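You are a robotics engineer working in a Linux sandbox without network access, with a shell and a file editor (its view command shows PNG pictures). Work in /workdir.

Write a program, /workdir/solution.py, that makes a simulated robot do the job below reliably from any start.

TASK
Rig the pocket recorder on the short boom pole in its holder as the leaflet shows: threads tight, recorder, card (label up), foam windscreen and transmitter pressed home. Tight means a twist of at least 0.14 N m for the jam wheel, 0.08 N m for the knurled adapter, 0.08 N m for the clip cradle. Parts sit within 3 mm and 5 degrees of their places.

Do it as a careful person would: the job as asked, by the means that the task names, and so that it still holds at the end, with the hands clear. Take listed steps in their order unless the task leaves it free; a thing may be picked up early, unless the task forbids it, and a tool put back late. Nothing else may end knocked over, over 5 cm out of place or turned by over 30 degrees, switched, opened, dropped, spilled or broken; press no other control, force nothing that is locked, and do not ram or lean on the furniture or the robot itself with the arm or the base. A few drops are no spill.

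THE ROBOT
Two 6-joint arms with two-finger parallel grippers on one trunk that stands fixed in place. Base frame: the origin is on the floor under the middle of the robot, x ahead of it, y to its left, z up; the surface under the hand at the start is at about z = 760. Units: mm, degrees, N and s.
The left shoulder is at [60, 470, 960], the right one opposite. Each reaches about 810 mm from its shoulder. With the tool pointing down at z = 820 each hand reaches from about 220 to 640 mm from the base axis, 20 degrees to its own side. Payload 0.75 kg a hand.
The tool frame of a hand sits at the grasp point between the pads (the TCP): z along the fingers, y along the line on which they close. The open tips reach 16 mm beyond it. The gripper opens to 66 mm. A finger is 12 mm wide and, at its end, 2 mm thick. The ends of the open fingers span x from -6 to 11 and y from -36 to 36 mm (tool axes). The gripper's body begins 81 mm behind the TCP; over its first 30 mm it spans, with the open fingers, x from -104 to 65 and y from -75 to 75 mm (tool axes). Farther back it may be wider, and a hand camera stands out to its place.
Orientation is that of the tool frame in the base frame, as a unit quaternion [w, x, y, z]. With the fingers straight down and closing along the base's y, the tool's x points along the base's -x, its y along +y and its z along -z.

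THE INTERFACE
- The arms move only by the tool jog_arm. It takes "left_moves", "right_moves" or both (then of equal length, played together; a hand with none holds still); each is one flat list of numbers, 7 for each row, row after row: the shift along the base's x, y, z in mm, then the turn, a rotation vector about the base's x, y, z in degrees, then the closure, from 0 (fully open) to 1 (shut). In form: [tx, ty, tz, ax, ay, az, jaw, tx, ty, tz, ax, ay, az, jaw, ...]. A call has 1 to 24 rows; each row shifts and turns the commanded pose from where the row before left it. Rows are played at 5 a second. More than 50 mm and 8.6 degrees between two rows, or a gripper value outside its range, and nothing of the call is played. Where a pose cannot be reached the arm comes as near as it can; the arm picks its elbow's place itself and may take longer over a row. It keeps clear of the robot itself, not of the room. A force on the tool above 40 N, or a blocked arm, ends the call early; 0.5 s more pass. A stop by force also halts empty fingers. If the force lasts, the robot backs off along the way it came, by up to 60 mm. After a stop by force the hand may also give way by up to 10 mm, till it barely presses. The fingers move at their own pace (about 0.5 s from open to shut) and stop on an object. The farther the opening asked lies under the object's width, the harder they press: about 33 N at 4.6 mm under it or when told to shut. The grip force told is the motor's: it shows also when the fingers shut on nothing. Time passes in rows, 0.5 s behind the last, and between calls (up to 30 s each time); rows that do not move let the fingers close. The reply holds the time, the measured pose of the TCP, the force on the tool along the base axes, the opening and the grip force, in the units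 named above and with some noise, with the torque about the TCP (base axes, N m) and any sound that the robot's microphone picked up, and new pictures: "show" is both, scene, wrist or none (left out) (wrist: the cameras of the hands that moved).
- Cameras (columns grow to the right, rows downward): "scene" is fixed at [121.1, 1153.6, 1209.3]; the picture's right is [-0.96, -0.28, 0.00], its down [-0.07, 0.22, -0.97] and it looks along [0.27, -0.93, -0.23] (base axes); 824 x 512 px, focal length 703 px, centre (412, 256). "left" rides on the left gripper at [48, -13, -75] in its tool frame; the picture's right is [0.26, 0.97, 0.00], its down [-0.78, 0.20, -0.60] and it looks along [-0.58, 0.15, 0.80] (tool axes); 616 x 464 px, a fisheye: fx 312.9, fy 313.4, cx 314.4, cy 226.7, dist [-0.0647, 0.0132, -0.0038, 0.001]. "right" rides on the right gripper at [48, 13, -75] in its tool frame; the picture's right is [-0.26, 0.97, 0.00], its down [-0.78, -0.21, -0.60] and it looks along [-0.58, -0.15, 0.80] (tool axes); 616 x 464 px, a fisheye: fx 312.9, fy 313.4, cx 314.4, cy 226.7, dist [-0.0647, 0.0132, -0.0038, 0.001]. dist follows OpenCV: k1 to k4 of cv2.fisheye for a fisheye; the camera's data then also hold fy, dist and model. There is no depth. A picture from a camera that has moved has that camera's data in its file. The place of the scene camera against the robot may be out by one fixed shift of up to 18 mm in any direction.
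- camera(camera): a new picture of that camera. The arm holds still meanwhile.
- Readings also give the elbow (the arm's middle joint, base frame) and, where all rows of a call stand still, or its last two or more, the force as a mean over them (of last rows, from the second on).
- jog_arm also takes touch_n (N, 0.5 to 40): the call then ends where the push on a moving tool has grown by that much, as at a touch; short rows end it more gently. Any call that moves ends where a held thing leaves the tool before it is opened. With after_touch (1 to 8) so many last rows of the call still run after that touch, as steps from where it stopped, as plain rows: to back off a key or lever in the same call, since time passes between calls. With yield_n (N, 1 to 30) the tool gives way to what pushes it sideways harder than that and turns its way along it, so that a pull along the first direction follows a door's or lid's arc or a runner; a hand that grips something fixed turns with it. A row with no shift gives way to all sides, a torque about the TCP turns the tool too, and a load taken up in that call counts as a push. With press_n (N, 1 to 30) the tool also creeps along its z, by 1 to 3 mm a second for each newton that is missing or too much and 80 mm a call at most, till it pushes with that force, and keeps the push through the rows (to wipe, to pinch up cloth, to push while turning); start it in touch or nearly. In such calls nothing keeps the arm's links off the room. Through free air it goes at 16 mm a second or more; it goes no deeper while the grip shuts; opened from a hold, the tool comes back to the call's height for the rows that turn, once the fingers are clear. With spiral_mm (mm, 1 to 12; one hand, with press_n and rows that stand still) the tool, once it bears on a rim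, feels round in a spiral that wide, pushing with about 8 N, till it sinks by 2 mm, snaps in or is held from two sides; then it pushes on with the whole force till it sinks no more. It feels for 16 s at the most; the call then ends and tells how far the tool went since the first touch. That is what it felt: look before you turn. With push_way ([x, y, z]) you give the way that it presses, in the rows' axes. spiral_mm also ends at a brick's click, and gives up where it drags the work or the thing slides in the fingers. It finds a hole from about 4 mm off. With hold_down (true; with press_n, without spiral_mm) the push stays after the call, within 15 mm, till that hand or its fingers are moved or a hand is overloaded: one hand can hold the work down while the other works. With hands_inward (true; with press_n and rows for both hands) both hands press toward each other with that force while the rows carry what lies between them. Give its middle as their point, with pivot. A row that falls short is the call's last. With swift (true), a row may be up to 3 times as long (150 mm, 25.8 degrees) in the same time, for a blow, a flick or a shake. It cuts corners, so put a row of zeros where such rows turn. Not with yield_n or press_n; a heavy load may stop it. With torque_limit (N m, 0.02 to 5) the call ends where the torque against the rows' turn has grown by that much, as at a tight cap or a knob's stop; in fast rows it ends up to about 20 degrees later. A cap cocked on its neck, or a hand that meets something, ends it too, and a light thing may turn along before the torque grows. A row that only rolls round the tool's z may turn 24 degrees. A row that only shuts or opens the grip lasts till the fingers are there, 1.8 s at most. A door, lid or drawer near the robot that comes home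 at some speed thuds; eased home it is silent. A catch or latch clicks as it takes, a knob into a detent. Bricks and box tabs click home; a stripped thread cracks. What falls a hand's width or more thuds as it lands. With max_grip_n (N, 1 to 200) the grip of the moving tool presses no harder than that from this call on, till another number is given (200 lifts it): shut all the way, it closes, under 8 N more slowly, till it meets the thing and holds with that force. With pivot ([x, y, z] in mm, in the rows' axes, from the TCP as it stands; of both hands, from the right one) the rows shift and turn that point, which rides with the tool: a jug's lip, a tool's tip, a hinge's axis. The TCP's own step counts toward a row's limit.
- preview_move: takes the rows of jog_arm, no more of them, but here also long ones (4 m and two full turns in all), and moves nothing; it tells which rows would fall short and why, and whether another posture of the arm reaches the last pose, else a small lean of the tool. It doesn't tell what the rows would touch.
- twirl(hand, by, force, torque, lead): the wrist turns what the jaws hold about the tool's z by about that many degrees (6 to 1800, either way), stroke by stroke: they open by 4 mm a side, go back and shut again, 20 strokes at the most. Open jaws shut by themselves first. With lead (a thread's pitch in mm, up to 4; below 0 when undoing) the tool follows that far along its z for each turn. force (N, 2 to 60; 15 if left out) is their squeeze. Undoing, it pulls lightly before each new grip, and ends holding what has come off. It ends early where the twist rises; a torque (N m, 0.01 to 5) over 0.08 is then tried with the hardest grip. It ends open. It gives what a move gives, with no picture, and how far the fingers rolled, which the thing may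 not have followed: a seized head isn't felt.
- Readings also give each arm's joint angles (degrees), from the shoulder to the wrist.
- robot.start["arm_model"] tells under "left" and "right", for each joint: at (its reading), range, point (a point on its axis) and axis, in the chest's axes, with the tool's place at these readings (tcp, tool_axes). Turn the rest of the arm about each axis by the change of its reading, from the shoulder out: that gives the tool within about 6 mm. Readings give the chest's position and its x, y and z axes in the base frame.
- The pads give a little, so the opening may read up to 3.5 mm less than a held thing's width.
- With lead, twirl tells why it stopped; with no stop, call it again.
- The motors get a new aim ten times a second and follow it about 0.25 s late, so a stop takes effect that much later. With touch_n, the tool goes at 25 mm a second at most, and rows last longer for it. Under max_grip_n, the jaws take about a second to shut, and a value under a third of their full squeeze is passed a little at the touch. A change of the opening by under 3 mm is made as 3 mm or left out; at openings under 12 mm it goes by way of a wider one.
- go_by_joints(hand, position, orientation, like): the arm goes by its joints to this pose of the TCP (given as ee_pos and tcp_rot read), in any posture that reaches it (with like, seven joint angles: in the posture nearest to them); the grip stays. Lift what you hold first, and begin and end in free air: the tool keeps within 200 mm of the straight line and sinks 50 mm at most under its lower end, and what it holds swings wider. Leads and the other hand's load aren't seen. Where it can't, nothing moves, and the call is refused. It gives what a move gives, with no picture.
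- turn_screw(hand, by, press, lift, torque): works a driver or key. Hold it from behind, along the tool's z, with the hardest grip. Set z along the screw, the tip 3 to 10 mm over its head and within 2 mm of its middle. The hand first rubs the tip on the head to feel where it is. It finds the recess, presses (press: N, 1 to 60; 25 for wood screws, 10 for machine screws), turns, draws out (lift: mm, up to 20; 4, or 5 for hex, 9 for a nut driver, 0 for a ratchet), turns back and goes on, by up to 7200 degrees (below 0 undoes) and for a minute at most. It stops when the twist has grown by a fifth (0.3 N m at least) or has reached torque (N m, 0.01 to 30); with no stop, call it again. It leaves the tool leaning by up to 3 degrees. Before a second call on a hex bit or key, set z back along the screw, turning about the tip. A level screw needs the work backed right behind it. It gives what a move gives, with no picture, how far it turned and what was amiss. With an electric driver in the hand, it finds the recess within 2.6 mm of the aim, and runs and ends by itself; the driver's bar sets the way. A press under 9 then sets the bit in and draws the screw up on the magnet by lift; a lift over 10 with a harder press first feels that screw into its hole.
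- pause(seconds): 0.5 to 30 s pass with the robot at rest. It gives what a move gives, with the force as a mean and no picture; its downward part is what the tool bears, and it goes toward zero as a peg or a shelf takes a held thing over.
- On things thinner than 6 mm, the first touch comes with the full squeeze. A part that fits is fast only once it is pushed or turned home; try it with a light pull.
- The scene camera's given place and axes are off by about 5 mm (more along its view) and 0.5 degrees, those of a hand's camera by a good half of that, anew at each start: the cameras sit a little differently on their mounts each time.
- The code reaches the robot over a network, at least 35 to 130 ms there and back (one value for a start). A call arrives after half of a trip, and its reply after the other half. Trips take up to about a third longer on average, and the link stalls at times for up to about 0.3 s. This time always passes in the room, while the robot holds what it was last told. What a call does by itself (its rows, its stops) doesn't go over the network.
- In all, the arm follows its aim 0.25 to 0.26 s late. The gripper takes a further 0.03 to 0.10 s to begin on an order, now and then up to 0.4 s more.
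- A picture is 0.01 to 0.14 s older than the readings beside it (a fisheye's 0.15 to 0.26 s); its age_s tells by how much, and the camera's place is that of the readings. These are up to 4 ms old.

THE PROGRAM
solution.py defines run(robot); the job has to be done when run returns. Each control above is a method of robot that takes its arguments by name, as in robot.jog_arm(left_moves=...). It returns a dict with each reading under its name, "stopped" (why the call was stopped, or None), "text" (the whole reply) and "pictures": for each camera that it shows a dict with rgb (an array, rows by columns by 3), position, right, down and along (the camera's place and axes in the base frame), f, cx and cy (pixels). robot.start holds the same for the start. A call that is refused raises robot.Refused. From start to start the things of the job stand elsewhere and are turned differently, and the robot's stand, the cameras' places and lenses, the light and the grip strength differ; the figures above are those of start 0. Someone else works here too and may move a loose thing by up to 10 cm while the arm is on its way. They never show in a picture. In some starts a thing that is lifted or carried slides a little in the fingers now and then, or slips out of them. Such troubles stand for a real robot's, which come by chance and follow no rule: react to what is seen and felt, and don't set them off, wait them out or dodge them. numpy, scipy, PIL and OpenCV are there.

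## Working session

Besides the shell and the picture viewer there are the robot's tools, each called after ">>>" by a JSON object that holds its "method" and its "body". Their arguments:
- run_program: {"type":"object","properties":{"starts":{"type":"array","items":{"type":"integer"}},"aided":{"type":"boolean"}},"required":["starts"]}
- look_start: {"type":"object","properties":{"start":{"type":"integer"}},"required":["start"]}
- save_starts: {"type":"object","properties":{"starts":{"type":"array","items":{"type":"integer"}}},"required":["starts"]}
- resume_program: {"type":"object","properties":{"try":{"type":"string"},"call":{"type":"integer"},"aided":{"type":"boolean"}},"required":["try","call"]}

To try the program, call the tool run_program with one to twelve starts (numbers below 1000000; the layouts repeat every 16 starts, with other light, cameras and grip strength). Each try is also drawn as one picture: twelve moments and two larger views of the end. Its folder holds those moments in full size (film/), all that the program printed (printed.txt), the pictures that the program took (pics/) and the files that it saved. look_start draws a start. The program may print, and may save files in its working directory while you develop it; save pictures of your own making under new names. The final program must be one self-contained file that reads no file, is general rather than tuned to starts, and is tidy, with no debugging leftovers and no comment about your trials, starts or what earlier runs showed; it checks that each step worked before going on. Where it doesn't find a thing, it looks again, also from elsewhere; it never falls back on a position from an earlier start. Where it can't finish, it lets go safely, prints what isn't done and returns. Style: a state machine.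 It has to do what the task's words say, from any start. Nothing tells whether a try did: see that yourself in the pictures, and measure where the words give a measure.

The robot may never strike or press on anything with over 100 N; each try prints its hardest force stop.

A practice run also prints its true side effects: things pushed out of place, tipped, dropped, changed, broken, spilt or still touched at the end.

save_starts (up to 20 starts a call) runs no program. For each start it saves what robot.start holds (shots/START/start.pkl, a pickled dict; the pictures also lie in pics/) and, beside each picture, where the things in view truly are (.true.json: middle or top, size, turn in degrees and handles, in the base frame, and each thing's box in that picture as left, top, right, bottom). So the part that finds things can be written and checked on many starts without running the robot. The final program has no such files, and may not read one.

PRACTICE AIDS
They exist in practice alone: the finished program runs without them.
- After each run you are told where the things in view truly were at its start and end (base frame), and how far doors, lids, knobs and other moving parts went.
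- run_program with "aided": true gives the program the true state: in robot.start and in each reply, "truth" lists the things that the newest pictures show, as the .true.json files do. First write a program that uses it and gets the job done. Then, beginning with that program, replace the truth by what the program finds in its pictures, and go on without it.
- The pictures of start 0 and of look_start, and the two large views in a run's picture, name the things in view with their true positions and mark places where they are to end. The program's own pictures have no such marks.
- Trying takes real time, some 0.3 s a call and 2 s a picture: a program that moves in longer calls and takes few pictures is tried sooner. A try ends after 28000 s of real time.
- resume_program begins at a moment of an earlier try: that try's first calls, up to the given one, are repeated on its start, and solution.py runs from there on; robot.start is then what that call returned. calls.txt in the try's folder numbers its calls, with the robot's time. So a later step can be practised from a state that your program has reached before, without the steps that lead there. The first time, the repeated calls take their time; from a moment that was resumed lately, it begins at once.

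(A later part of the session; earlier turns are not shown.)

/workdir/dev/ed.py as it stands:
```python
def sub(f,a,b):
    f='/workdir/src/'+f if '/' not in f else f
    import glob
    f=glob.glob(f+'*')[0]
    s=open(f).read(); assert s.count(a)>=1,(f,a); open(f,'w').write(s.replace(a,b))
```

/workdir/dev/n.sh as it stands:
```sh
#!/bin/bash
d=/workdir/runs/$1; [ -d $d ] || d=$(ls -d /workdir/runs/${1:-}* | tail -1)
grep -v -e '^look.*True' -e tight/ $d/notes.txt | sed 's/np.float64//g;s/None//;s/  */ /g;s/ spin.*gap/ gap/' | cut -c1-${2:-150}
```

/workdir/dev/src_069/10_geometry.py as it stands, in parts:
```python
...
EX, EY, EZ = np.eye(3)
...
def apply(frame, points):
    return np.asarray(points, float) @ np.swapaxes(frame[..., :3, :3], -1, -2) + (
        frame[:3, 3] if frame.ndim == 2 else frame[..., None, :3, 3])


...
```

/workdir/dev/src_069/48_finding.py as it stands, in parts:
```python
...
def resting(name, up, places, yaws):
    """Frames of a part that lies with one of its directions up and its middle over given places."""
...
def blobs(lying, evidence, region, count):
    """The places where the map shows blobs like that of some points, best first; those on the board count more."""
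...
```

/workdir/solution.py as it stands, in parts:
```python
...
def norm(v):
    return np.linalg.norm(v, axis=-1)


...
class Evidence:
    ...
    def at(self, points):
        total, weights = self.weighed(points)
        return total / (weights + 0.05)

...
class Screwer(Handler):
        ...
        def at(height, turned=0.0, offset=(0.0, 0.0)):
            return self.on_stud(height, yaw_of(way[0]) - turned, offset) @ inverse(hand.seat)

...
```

```bash
cd /workdir/dev; ./n.sh 070_start194 | head -80; echo ------; ./n.sh 070_start199 | head -80
```

```text
CHECKPOINT 0 find the board
CHECKPOINT 4 find the parts
holder [75.8 0.1 0.7] 0.55 12
find wheel 27000 (array([-85.3, 139. , 0.4]), array([-0., 0., 1.]), 0.89, 'TRUTH [-0.3 1. -0. ] tilt 0/0')
find transmitter 27000 (array([ -61.7, -160.8, 8.4]), array([-0., 1., -0.]), 0.78, 'TRUTH [-0.6 -0.8 0.3] tilt 90/90')
find cradle 27000 (array([-65.9, 281.4, -0.3]), array([ 0., -0., 1.]), 0.64, 'TRUTH [-0.7 1.7 -0. ] tilt 1/0')
find recorder 27000 (array([ 58.6, -148.5, -0.1]), array([-0., 0., 1.]), 0.75, 'TRUTH [-4.5 10.8 0. ] tilt 0/0')
find foam 27000 (array([ 50.4, -301.2, 21.4]), array([-0., 1., 0.]), 0.7, 'TRUTH [-0.6 -1.4 0.7] tilt 89/90')
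find adapter 27000 (array([-84.8, -88.8, 9.1]), array([-0., 1., -0.]), 0.73, 'TRUTH [-0.5 -0.5 0.1] tilt 90/90')
find card 27000 (array([ -75.2, -281.1, 2.7]), array([-0., 0., 1.]), 0.7, 'TRUTH [-0.3 -1.1 0.7] tilt 0/0')
CHECKPOINT 43 start the wheel
stud [75.4 0.3 0.3] 0.71
find wheel 239 (array([-85.5, 139. , 0.2]), array([0., 0., 1.]), 0.91, 'TRUTH [-0.5 1. -0.2] tilt 0/0')
plan wheel left grip [-0.1 -0.5 -0.8] [ 0.2 0.8 -0.5] 47.0 direct 
refit wheel [ 0.1 0.4 0.4 -0.6 0.1 -2. ] 0.84 1.0 TRUTH [-0.2 1.4 0.2] tilt 0/0
take wheel [ 1.4 -1.2 0.3 -0. -0.1 0.1] [ 0.8 -1. 2.4]
inspect wheel [-0.3 -0.4 0.1 -0.2 0.8 0. ] 0.89 0.84 46.0 TRUTH [-0.5 1.3 0.8] tilt 0/0
inspect wheel [ 0.1 -0. -0.2 -0.2 0.1 0. ] 0.67 0.83 45.0 TRUTH [-0.5 0.3 1.4] tilt 0/0
over c 76 part [ 76.5 1.1 103.8] tilt 0.5 yaw 90.0 F [-2.2 2.6 -1.3] gap 45.0
inspect wheel [-0.1 -0.4 -0.2 -0.5 0.1 -0. ] 0.72 0.82 45.0 TRUTH [-0.2 0.3 0.6] tilt 0/1
plunged c 79 part [ 76.8 -0.7 102. ] tilt 0.7 yaw 90.1 F [-5.4 8.3 3.6] gap 45.0
inspect wheel [-0. -0.2 -0.2 -0.1 0. -0. ] 0.7 0.83 45.0 TRUTH [0.3 1. 0.5] tilt 0/0
plunged c 82 part [ 79.4 -0. 101.9] tilt 0.8 yaw 90.2 F [-1.4 2.4 5.5] gap 45.0
inspect wheel [-0. -0. 0. -0. 0.1 0. ] 0.69 0.83 45.0 TRUTH [-0.1 1. 0.5] tilt 0/1
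plunged c 85 part [ 79.9 1. 101.9] tilt 0.7 yaw 90.3 F [ 4.4 -6. 0. ] gap 45.0
inspect wheel [-0. 0.2 0.1 0.1 0. -0. ] 0.63 0.83 45.0 TRUTH [-0.1 0.2 0.9] tilt 0/1
over c 96 part [ 75. 0.8 105.5] tilt 0.3 yaw 89.8 F [-4.8 6.3 -0.9] gap 45.0
inspect wheel [-0. 0. -0. 0.3 0.1 0. ] 0.67 0.83 45.0 TRUTH [0.3 0.3 0.4] tilt 0/1
plunged c 99 part [ 77.3 -1.7 101.8] tilt 0.3 yaw 90.1 F [-5.9 7.8 3.8] gap 45.0
inspect wheel [-0.1 -0.1 -0.1 -0.1 0.2 -0. ] 0.7 0.83 45.0 TRUTH [-0.5 0.6 0.4] tilt 0/1
plunged c 102 part [ 78.5 -1.5 101.8] tilt 0.7 yaw 90.5 F [-2.8 5.1 3.8] gap 45.0
inspect wheel [ 0. -0. -0. 0. -0. 0.] 0.67 0.83 45.0 TRUTH [0.1 0.2 0.4] tilt 0/2
plunged c 105 part [ 79.1 0.2 101.8] tilt 0.6 yaw 90.5 F [ 1.4 -0.9 0.3] gap 45.0
sunk c 106 part [ 80.9 -1.7 101.9] tilt 0.8 yaw 89.7 F [ 0.5 -1.3 8.5] gap 45.0
sunk c 107 part [ 80.6 -1.7 102. ] tilt 0.8 yaw 89.9 F [-3.9 4.1 4.1] gap 45.0
sunk c 108 part [ 80.8 -1.6 102. ] tilt 0.8 yaw 90.1 F [-5.2 5.8 3.9] gap 45.0
sunk c 109 part [ 80.5 -1.1 102. ] tilt 0.6 yaw 90.2 F [-4.5 5.9 3.4] gap 45.0
seated c 110 part [ 80.7 -1.1 101.8] tilt 0.6 yaw 89.9 F [ 1.6 -2.8 8.8] gap 45.0
seated c 111 part [ 80.7 -1.4 101.9] tilt 0.7 yaw 89.8 F [-1. 2.1 5.1] gap 45.0
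turned c 112 part [ 79.1 -4.7 101.3] tilt 1.3 yaw 30.2 F [-6.9 4.9 5.5] gap 45.0
inspect wheel [ 0.2 0.2 -0.1 0.2 -0.7 0. ] 0.81 0.83 45.0 TRUTH [ 0.5 0.6 -0.1] tilt 0/1
pulled c 115 part [ 78.3 -4.3 102.5] tilt 0.8 yaw 30.2 F [ 3.4 -1.9 -2. ] gap 45.0
inspect wheel [ 0.1 0. 0.1 -0. -0.3 0. ] 0.84 0.83 45.0 TRUTH [0.8 0.7 0.4] tilt 0/1
pulled c 118 part [ 77.6 -3.1 105.1] tilt 0.7 yaw 30.5 F [ 0.8 -1.5 -3.5] gap 45.0
inspect wheel [ 0. 0.2 0.1 -0.2 0.2 -0. ] 0.73 0.82 45.0 TRUTH [-0.5 0.8 1.4] tilt 0/1
over c 125 part [ 75.7 0.4 105.3] tilt 0.2 yaw 90.2 F [-1. 0.6 -1.2] gap 45.0
inspect wheel [-0.1 -0.2 -0.2 0.2 0.3 -0. ] 0.72 0.83 45.0 TRUTH [0.4 0.6 0.8] tilt 0/1
plunged c 128 part [ 76.4 -0.4 101.2] tilt 0.1 yaw 90.1 F [-3.1 1.8 5.1] gap 45.0
inspect wheel [-0. -0.3 -0.2 -0.3 0. 0. ] 0.73 0.83 45.0 TRUTH [-0. 0.8 0.2] tilt 0/2
plunged c 131 part [74.9 0.8 94.6] tilt 0.5 yaw 90.2 F [-3.9 6.5 -1. ] gap 45.0
sunk c 132 part [75.1 0.2 92.5] tilt 0.0 yaw 90.2 F [ 7.5 -9.2 3.4] gap 45.0
seated c 133 part [75.1 0.1 92.4] tilt 0.1 yaw 90.2 F [ 5.2 -7.1 5.9] gap 45.0
seated c 134 part [75.1 0.2 92.5] tilt 0.1 yaw 90.1 F [ 2.7 -2.5 7.7] gap 45.0
turned c 135 part [75.4 0.4 91.7] tilt 0.2 yaw 29.9 F [-8.8 7.3 5.9] gap 45.0
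inspect wheel [ 0.3 0.7 0.3 -0.6 0. -0. ] 0.75 0.83 45.0 TRUTH [0.2 0.7 0.7] tilt 0/0
pulled c 138 part [75.1 0.9 92.3] tilt 0.5 yaw 29.8 F [ 7.1 -6.4 -6.8] gap 45.0
 TRUE jam wheel [488.0, 0.0, 867.0] -76.0 0
CHECKPOINT 144 tighten the wheel
height wheel [75. 0.5 92.2] 30.2 0.71
sweep wheel right 12 lean 35
friction [ 0.03 0.06 0.02 0. -0.01 0.02]
stroke 166 1290 [ -5 -13] 46.7 
stroke 173 1200 [-16 -14] 46.7 
stroke 179 1110 [-7 7] 46.7 
stroke 185 1020 [-6 -9] 46.7 
stroke 191 930 [-1 -5] 46.5 
stroke 197 840 [ -1 -13] 46.4 
stroke 203 750 [-5 -6] 46.0 
stroke 209 660 [ 2 -6] 45.8 
stroke 215 570 [-2 -2] 45.4 
stroke 221 480 [-12 -9] 45.2 
stroke 227 390 [ 0 -10] 45.4 
stroke 233 300 [-15 -17] 45.4 
stroke 240 210 [-17 -2] 45.4 
stroke 247 120 [-13 -6] 45.4 
stroke 265 30 [ -5 -1 -2 -7 -15 -10 -4 -2 -1 0 -14 4] 45.4 
stroke 273 8 [15 24 37] 46.0 
height wheel [74.7 -0.1 86. ] -2.8 0.66
 TRUE jam wheel [488.0, 0.0, 861.0] -16.0 0
CHECKPOINT 283 start the adapter
------
CHECKPOINT 0 find the board
CHECKPOINT 4 find the parts
holder [75.8 0.3 0.9] 0.47 12
find wheel 27000 (array([-88.2, 358.9, -0.1]), array([ 0., -0., 1.]), 0.73, 'TRUTH [-0.3 1.9 -0.5] tilt 0/0')
find transmitter 27000 (array([ -61.5, -160.4, 8.6]), array([ 0., 1., -0.]), 0.83, 'TRUTH [-0.5 -0.5 0.5] tilt 90/90')
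find cradle 27000 (array([-58.4, 69.4, 2.7]), array([-0. , 0.3, 0.9]), 0.65, 'TRUTH [-0.6 0.7 0. ] tilt 20/21')
find recorder 27000 (array([ 3. , -162.2, -0.2]), array([ 0., -0., 1.]), 0.67, 'TRUTH [ 5.9 -11.2 -0.1] tilt 0/0')
find foam 27000 (array([ 50.9, -301.1, 20.1]), array([ 0., 1., -0.]), 0.6, 'TRUTH [-0.1 -1. -1. ] tilt 90/90')
find adapter 27000 (array([-74.1, 299.9, 9.1]), array([ 0., 1., -0.]), 0.39, 'TRUTH [-0.1 2. -0.1] tilt 90/90')
find card 27000 (array([ -74.8, -280.5, 5.7]), array([-0., 0., 1.]), 0.54, 'TRUTH [ 0.1 -0.6 3.7] tilt 0/0')
CHECKPOINT 43 start the wheel
stud [75.1 0.6 0.5] 0.57
find wheel 239 (array([-88.4, 359.1, 0.5]), array([-0., 0., 1.]), 0.87, 'TRUTH [-0.4 2.1 0.1] tilt 0/0')
plan wheel left grip [-0.5 -0.5 -0.8] [ 0.5 0.5 -0.6] 47.0 direct 
refit wheel [-0.2 -0.1 -0.4 -0.7 -0. 0.4] 0.8 1.0 TRUTH [-0.4 1.9 -0.3] tilt 0/0
take wheel [-1.4 -0.8 -0.3 -0.2 -0. 0.1] [-2.9 1.7 3.7]
inspect wheel [-1. -0.7 0.5 -1. -0.3 -0. ] 0.58 0.82 45.0 TRUTH [-1.1 1.6 0.5] tilt 1/2
inspect wheel [ 0.3 0.4 0. -0.3 0.3 -0. ] 0.64 0.82 45.0 TRUTH [-0.6 0.5 1.8] tilt 1/1
over c 77 part [ 76.8 -0.4 110.7] tilt 0.9 yaw 120.4 F [-4.5 6.9 -1.1] gap 45.0
inspect wheel [ 0.1 0.1 0.1 -0. -0.1 -0. ] 0.74 0.82 45.0 TRUTH [-0.5 0.5 1. ] tilt 1/2
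plunged c 80 part [ 75.9 -1.2 101.9] tilt 1.4 yaw 120.3 F [-2.9 4.3 2.8] gap 45.0
inspect wheel [ 0.2 0.2 0.1 0. -0.2 -0. ] 0.71 0.82 45.0 TRUTH [-1. 0.6 0.9] tilt 1/2
plunged c 83 part [ 78.5 -0. 102.2] tilt 1.3 yaw 120.5 F [-3.8 5.6 2.7] gap 45.0
inspect wheel [ 0. 0. 0. -0.1 -0. -0. ] 0.72 0.82 45.0 TRUTH [-1. 0.4 1. ] tilt 1/2
plunged c 86 part [ 77.4 -1.3 102.1] tilt 1.8 yaw 120.4 F [ 6.2 -9.4 0. ] gap 45.0
inspect wheel [ 0. 0.1 -0. 0.2 0. -0. ] 0.7 0.82 45.0 TRUTH [-1.3 0.2 1.8] tilt 0/1
over c 97 part [ 76.2 -0.2 104.7] tilt 0.5 yaw 119.8 F [ 7.3 -10.6 -1. ] gap 45.0
inspect wheel [ 0. -0.1 -0.1 -0.3 -0.2 0. ] 0.71 0.83 45.0 TRUTH [-0.9 1.2 1.2] tilt 0/0
plunged c 100 part [ 75.7 0.4 102.3] tilt 0.2 yaw 120.3 F [-4.9 8.3 0.4] gap 45.0
inspect wheel [ 0.1 0.1 0.1 0.1 0. -0. ] 0.71 0.83 45.0 TRUTH [-1.4 0.8 1.3] tilt 0/0
plunged c 103 part [ 75.2 -0.1 101.2] tilt 0.3 yaw 120.2 F [ 4.3 -6.9 3.9] gap 45.0
inspect wheel [-0. 0.1 -0. 0. -0. -0. ] 0.73 0.82 45.0 TRUTH [-1.5 0.8 1.5] tilt 0/0
plunged c 106 part [ 75.1 -0. 102.5] tilt 0.1 yaw 120.3 F [-2.4 2. -2.3] gap 45.0
inspect wheel [ 0.1 0.2 0.1 0.3 0. -0. ] 0.71 0.83 45.0 TRUTH [-0.7 0.7 1.4] tilt 0/0
over c 113 part [ 75.7 1.1 104.2] tilt 0.3 yaw 120.1 F [-2.8 3.3 0.9] gap 45.0
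inspect wheel [-0.3 -0.3 -0.2 -0.3 0.3 0. ] 0.69 0.82 45.0 TRUTH [-1.3 0.3 1.7] tilt 0/1
plunged c 116 part [75.2 0.4 97.7] tilt 0.4 yaw 120.0 F [0.5 0.5 1.9] gap 45.0
sunk c 117 part [74.5 0.6 92.7] tilt 0.2 yaw 120.0 F [-1.8 1.7 4.2] gap 45.0
seated c 118 part [74.6 0.4 92.5] tilt 0.2 yaw 120.1 F [-5.2 3.8 11.1] gap 45.0
seated c 119 part [74.6 0.4 92.7] tilt 0.3 yaw 120.1 F [-5.6 4.8 7.1] gap 45.0
turned c 120 part [75.9 2.3 91.8] tilt 0.4 yaw 59.6 F [-11.4 12.8 9.5] gap 45.0
inspect wheel [-0.2 -0.2 -0.3 -0.4 0.8 -0. ] 0.77 0.83 45.0 TRUTH [0.3 1. 0.6] tilt 0/0
pulled c 123 part [75.1 1.4 92.1] tilt 0.6 yaw 59.4 F [ 8.8 -10. -4.9] gap 45.0
inspect wheel [-0. -0.2 -0.1 -0.1 0.1 -0. ] 0.82 0.83 45.0 TRUTH [0.3 0.9 0.6] tilt 0/0
pulled c 126 part [75.1 1.4 92.1] tilt 0.6 yaw 59.7 F [ 12.3 -12.9 -7.6] gap 45.0
 TRUE jam wheel [488.0, -50.0, 867.0] -76.0 0
CHECKPOINT 132 tighten the wheel
height wheel [75.2 0.8 92.1] 61.5 0.78
sweep wheel right 16 lean 30
friction [0.04 0.05 0.02 0.07 0.03 0.03]
stroke 155 1260 [-17 -8 5] 45.2 
stroke 164 1140 [-5 -5 -2] 45.2 
stroke 171 1020 [ -8 0 -10] 45.5 
stroke 184 900 [ -5 -14 -7] 45.5 
stroke 192 780 [-13 -11 -6] 45.5 
stroke 199 660 [-6 1 2] 45.5 
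stroke 206 540 [-7 -6 -6] 45.5 
stroke 213 420 [-11 -6 -5] 45.5 
stroke 220 300 [-9 -5 -6] 45.5 
stroke 228 180 [-10 -12 -5] 45.5 
stroke 245 60 [ -4 2 -4 -5 -3 -5 -6 -5 -10 9 -1] 45.5 
stroke 264 -8 [ -8 -17 -4 -5 8 9 17 16 27] 46.0 
height wheel [75.5 -0.2 85.8] 1.4 0.76
 TRUE jam wheel [488.0, -50.0, 861.0] -17.0 0
CHECKPOINT 274 start the adapter
stud [75.4 0.3 0. ] 0.63
find adapter 238 (array([-75.3, 297.1, 8.5]), array([0., 1., 0.]), 0.58, 'TRUTH [-0.3 1.4 -0.4] tilt 89/90')
plan adapter left grip [ 0. -0.9 0.3] [0. 0.3 0.9] 18.0 relay (array([-95.9, 347. , 9.1]), array([0., 1., 0.]))
refit adapter [-0.2 0.3 0. 0.3 0.6 0. ] 0.64 1.0 TRUTH [-0.2 1.5 -0.1] tilt 89/90
take adapter [ 1. 1.1 -0.1 0.1 0.2 -0.1] [ 1.2 -0.8 1.8]
inspect adapter [ 0.2 -0.4 0.1 0.4 0.1 -0. ] 0.51 0.57 16.5 TRUTH [ 0.3 1.7 -1.2] tilt 90/90
inspect adapter [ 0.1 -0.4 0.1 -1.7 0.2 -0. ] 0.57 0.57 16.5 TRUTH [-0.9 2. -1.6] tilt 87/89
find adapter 241 (array([-96. , 347.3, 9.3]), array([ 0., 1., -0.]), 0.67, 'TRUTH [-0.6 2.4 0.1] tilt 90/90')
plan adapter left grip [ 0. -0.7 -0.7] [-0. 0.7 -0.7] 18.0 relay (array([-118.1, 145.6, 0. ]), array([0., 0., 1.]))
refit adapter [-0.1 0.2 0.1 -0.1 0.3 0. ] 0.68 1.0 TRUTH [-0.6 2.5 0.3] tilt 90/90
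take adapter [-1.2 -0.2 0. 0. 0.2 0.1] [2. 1.2 5.6]
inspect adapter [-0.3 -0.2 -0. -0.8 -0.1 -0. ] 0.58 0.67 16.8 TRUTH [-1.1 2.5 -0.2] tilt 89/91
inspect adapter [ 0.1 0.4 -0.2 -2. -0.1 -0. ] 0.7 0.66 16.5 TRUTH [-0.3 0.8 -0.5] tilt 0/1
find adapter 239 (array([-118.3, 145. , 0.1]), array([-0., 0., 1.]), 0.78, 'TRUTH [-0.4 1.2 -0.1] tilt 0/0')
plan adapter right grip [-0.2 -0.3 -0.9] [ 0.5 0.8 -0.3] 18.0 direct 
```

```bash
cd /workdir/dev; cat ed.py; cat > e.py <<'EOF'
from ed import sub
sub('48','''        for place in blobs(apply(resting(name, up, (0.0, 0.0), 0.0), inner) + level * EZ, evidence, region, 3 if fallen else 6):
''','''        outline = apply(resting(name, up, (0.0, 0.0), 0.0), inner) + level * EZ
        for place in blobs(outline, evidence, region, 3 if fallen else 6):
''')
EOF
sed -n 245,275p ../src/48_finding.py; sed -n 100,120p ../src/70_handling.py; grep -n "outline" ../src/*.py | head -20
```

```text
def sub(f,a,b):
    f='/workdir/src/'+f if '/' not in f else f
    import glob
    f=glob.glob(f+'*')[0]
    s=open(f).read(); assert s.count(a)>=1,(f,a); open(f,'w').write(s.replace(a,b))
                  lying_spread(guess, 6.0, 15.0, tilt), (14, 10, 7, 5, 3, 2, 2), covers)
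        total, weights = evidence.weighed(apply(fit.frame, inner))
        filled = (total.mean() + 0.01) / (weights.mean() + 0.06)
        fit.merit, fit.tilt = fit.quality * min(1.0, 1.5 * filled, 2.5 * fit.seen) - 0.04 * (tilt > 1.5), tilt
        return fit

    def sure():
        return any(fit.merit > BELIEVED[name] + 0.2 for fit in fits)

    inner, fits = inner_points(name), []
    for up in UPS[name] + FALLEN_UPS[name] * fallen:
        for place in blobs(apply(resting(name, up, (0.0, 0.0), 0.0), inner) + level * EZ, evidence, region, 3 if fallen else 6):
            fits += [fitted(guess, 1.5) for guess in lying_guesses(name, up, evidence, place, level)]
            if sure():
                break
    if fallen and not sure():
        lying = apply(resting(name, EY if name == "card" else UPS[name][0], (0.0, 0.0), 0.0), inner)
        for place in blobs(lying + (level + 8.0) * EZ, evidence, region, 2):
            fits += [fitted(guess, 12.0) for guess in leaning_guesses(name, evidence, place, level)]
    for fit in sorted(fits, key=lambda fit: -fit.merit)[:2]:
        if not sure():
            shifts = 0.1 * np.ptp(inner, axis=0).max() * np.vstack([0 * EX, fit.frame[:3, :3].T, -fit.frame[:3, :3].T])
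            fits += [fitted(shifted(fit.frame, shift), 12.0 if fallen else 1.5) for shift in shifts]
            axes = np.eye(3) if fallen else [fit.frame[2, :3]]
            fits += [fitted(flipped(name, fit.frame, axis), fit.tilt) for axis in axes]
    return max((fit for fit in fits if apply(fit.frame, middle_of(name))[0] > TABLE_FRONT),
               key=lambda fit: fit.merit, default=None)


def find_holder(pictures):
    """The holder lies along the board: match its footprint, then fit the stud."""
            comfort = (np.minimum(slack[good] / 12.0, 1.5) + np.minimum(room / 6.0, 1.0) + np.minimum(wrist / 40.0, 0.7)
                       - np.maximum(0.0, 45.0 - elbow) / 15.0)
            ease[good] = np.where((room > 0.0) & (floor > 0.0), comfort, -np.inf)
        return ease

    def ease_of_taking(self, hand, name, frames, tools, width):
        """The same for taking a part from each of some places (or leaving it there) by each of some grips.
        The fingers come from above and close as level as the part lies; only the card's faces may be taken flat.
        An approach counts for less each time that one like it has failed."""
        at = frames[:, None] @ tools
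        askew = norm(frames[:, 2, :3] - nearest_up(name, frames))[:, None]
        usable = ((np.abs(at[..., 2, 1]) < 0.1 + askew) & (at[..., 2, 2] < -0.2)) | (width == WIDTHS["card"])
        at, ease = at[usable], np.full(usable.shape, -np.inf)
        steps = np.stack([at @ pose((0.0, 0.0, -50.0)), at, shifted(at, (0.0, 0.0, 35.0))], axis=1)
        boxes = self.boxes(name, "recorder" if name == "card" else name)
        failures = sum((norm(at[:, :3, 3] - tool[:3, 3]) < 15.0) & (at[:, :3, 2] @ tool[:3, 2] > 0.9) for tool in self.balked)
        ease[usable] = self.ease(hand, steps, jaw_for(width), boxes) - (1.0 + at[:, 2, 2]) - 0.8 * failures
        return ease

    def free_places(self, name, lying):
        """Frames in which a part that was `lying` so could be left, and how much each is worse than the best."""
../src/10_geometry.py:4:The board's printed grid tells where a hand camera truly is; parts are found by fitting their outlines.
../src/40_shapes.py:39:    def outline(self, eye):
../src/40_shapes.py:40:        """The corners of the outline as seen from a point, counter-clockwise."""
../src/40_shapes.py:70:def slab(outline, low, high):
../src/40_shapes.py:71:    return np.array([(x, y, z) for x, y in outline for z in (low, high)], float)
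../src/45_fitting.py:51:            outline = piece.outline(eye)
../src/45_fitting.py:52:            sides = np.roll(outline, -1, axis=0) - outline
../src/45_fitting.py:53:            points = (outline[:, None] + sides[:, None] * np.linspace(0, 1, 6, endpoint=False)[:, None]).reshape(-1, 3)
../src/45_fitting.py:59:    """The visible outline of a shape in one picture, and the edges that the picture shows near it."""
../src/45_fitting.py:65:            outline = piece.outline(eye)
../src/45_fitting.py:66:            if len(outline) < 3 or piece.tint is None:
../src/45_fitting.py:68:            spots, along = dense(outline, eye, 2.5 / picture.focal[0])
../src/45_fitting.py:156:        """For choosing between fits that show different amounts of their outline."""
../src/60_bench.py:280:        """The outlines do not tell where the foam's mouth and the labels are: look for them on both sides.
```

```bash
cd /workdir/dev; cat > e.py <<'EOF'
from ed import sub
sub('48','''        for place in blobs(apply(resting(name, up, (0.0, 0.0), 0.0), inner) + level * EZ, evidence, region, 3 if fallen else 6):
''','''        lying = apply(resting(name, up, (0.0, 0.0), 0.0), inner)
        for place in blobs(lying + level * EZ, evidence, region, 3 if fallen else 6):
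''')
sub('70','''        failures = sum((norm(at[:, :3, 3] - tool[:3, 3]) < 15.0) & (at[:, :3, 2] @ tool[:3, 2] > 0.9) for tool in self.balked)
''','''        failures = sum((norm(at[:, :3, 3] - tool[:3, 3]) < 15.0) & (at[:, :3, 2] @ tool[:3, 2] > 0.9)
                       for tool in self.balked)
''')
EOF
python e.py; python final.py; cp ../solution.py final_071.py; grep -n -i -E "truth|note\(|debug|TODO|start [0-9]|trial|open\(|pickle|imwrite|print\(" ../solution.py; sed -n 1,40p ../solution.py; tail -90 ../solution.py
```

```text
undefined set()
2849 lines; longest 125 ; over 125: 0
1618:                print("on the way to a view: %s" % trouble)
2158:                print("while setting down: %s" % trouble)
2167:                print("while letting go: %s" % trouble)
2193:CRADLE_YAW, TRIAL_TURN, FIRST_TURN, STROKE_STEP = 180.0, 4.0, 60.0, 7.5
2305:                trial = TRIAL_TURN if name == "cradle" and attempt < 7 else FIRST_TURN
2306:                wind(0.0, trial, offset)
2308:                    hand.push(at(thread.entry, trial, offset), hand.seat[:3, 3], -EZ, 4.0)
2309:                    wind(trial, FIRST_TURN, offset)
2828:            print("%s: %s" % (state, trouble))
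2848:    print("Not done: " + ", ".join(undone) if undone else "The recorder is rigged.")
"""Rig the pocket recorder on the short boom pole.

All planning is done in the frame of the work board (origin in the middle of its top, x away from the robot, z up).
The board's printed grid tells where a hand camera truly is; parts are found by fitting their outlines.
Units are mm, degrees, N and s.
"""
import math

import cv2
import numpy as np
from scipy.spatial import ConvexHull, cKDTree
from scipy.spatial.transform import Rotation

# ----------------------------------------------------------------------------------------------------------------------
# Geometry
# ----------------------------------------------------------------------------------------------------------------------
EX, EY, EZ = np.eye(3)


class Trouble(Exception):
    """A step did not work; it may be tried again."""


class Lost(Trouble):
    """A thing has left the fingers, or is not where it was put or taken to be."""


class Slid(Trouble):
    """A part sits so badly in the fingers that it has to be set down and taken anew."""


def norm(v):
    return np.linalg.norm(v, axis=-1)


def unit(v):
    v = np.asarray(v, float)
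    return v / (norm(v)[..., None] + 1e-12)


                self.press(hand, name, self.aimed(hand, 0.0, self.guided(hand)), hand.seat[:3, 3])
                if name == "transmitter" and self.heard("pop") > self.pops:
                    self.back_out(hand)
                    raise Lost("the recorder gave way to the plug")
                self.release(hand)
            elif name == "card":
                self.press_card(hand)
            self.fitted.add(name)
            if name == "transmitter" and (self.heard("snap"), self.heard("thud")) == (snaps, thuds):
                self.press_between()
            if self.heard("snap") > snaps:
                self.snapped.add(name)
            if not self.is_home(name, again):
                raise Lost("the %s is not home" % name)
        self.pressed.add(name)
        if name == "recorder":
            self.pops = self.heard("pop")

    def keep_tight(self, always):
        """A push on one part may have undone the recorder's clip or the cradle's thread: see to that."""
        out, beside = self.standing("recorder", self.parts["recorder"])
        if "recorder" not in self.pressed or self.heard("pop") > self.pops or out > 2.5 or beside > 5.0:
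            self.pressed.discard("recorder")
            self.snapped.discard("recorder")
            raise Lost("the recorder has come loose")
        if always or self.cradle_to_turn() > 2.0:
            self.crank()
            self.measure_recorder()
            if self.cradle_to_turn() > 4.0:
                raise Trouble("the cradle is not at its stop")


# ----------------------------------------------------------------------------------------------------------------------
# The state machine
# ----------------------------------------------------------------------------------------------------------------------
# State: (action, its arguments, the next state, the state to go back to if a thing is not where it should be).
STATES = {
    "find the board": (Rigger.place_board, (), "find the parts", None),
    "find the parts": (Rigger.take_stock, (), "start the wheel", "find the board"),
    "start the wheel": (Rigger.start_thread, ("wheel",), "tighten the wheel", None),
    "tighten the wheel": (Rigger.run_down, ("wheel",), "start the adapter", "start the wheel"),
    "start the adapter": (Rigger.start_thread, ("adapter",), "tighten the adapter", None),
    "tighten the adapter": (Rigger.run_down, ("adapter",), "start the cradle", "start the adapter"),
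    "start the cradle": (Rigger.start_thread, ("cradle",), "tighten the cradle", None),
    "tighten the cradle": (Rigger.tighten_cradle, (), "check the cradle's line", "start the cradle"),
    "check the cradle's line": (Rigger.check_line, (), "set in the recorder", "take off the cradle"),
    "take off the cradle": (Rigger.take_off_cradle, (), "tighten the adapter", "tighten the cradle"),
    "set in the recorder": (Rigger.insert, ("recorder",), "press the recorder home", None),
    "press the recorder home": (Rigger.press_home, ("recorder",), "set in the card", "set in the recorder"),
    "set in the card": (Rigger.insert, ("card",), "press the card home", "set in the recorder"),
    "press the card home": (Rigger.press_home, ("card",), "set on the foam", "set in the card"),
    "set on the foam": (Rigger.insert, ("foam",), "press the foam home", "set in the recorder"),
    "press the foam home": (Rigger.press_home, ("foam",), "set in the transmitter", "set on the foam"),
    "set in the transmitter": (Rigger.insert, ("transmitter",), "press the transmitter home", "set in the recorder"),
    "press the transmitter home": (Rigger.press_home, ("transmitter",), "leave the rig tight", "set in the transmitter"),
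    "leave the rig tight": (Rigger.keep_tight, (True,), None, "set in the recorder"),
}
TRIES = 10


def work(rigger, state):
    """Go through the states; a state that fails is tried again. Gives the state that could not be done, if any."""
    failures = dict.fromkeys(STATES, 0)
    while state:
        action, arguments, following, earlier = STATES[state]
        try:
            action(rigger, *arguments)
            state = following
        except (Trouble, ArithmeticError, LookupError, ValueError, cv2.error) as trouble:
            print("%s: %s" % (state, trouble))
            failures[state] += 1
            rigger.upset.update(arguments)
            rigger.let_go(keep=failures[state] % 2 == 1 and failures[state] < TRIES and not isinstance(trouble, Slid))
            if failures[state] == TRIES:
                return state
            if isinstance(trouble, Lost) and earlier:
                state = earlier
    return None


def states_from(state):
    return [state] + states_from(STATES[state][2]) if state else []


def run(robot):
    rigger = Rigger(robot)
    stuck = work(rigger, "find the board")
    rigger.clear_hands()
    undone = states_from(stuck) + ["bring the cradle in line with the pole"] * rigger.askew
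    print("Not done: " + ", ".join(undone) if undone else "The recorder is rigged.")
```

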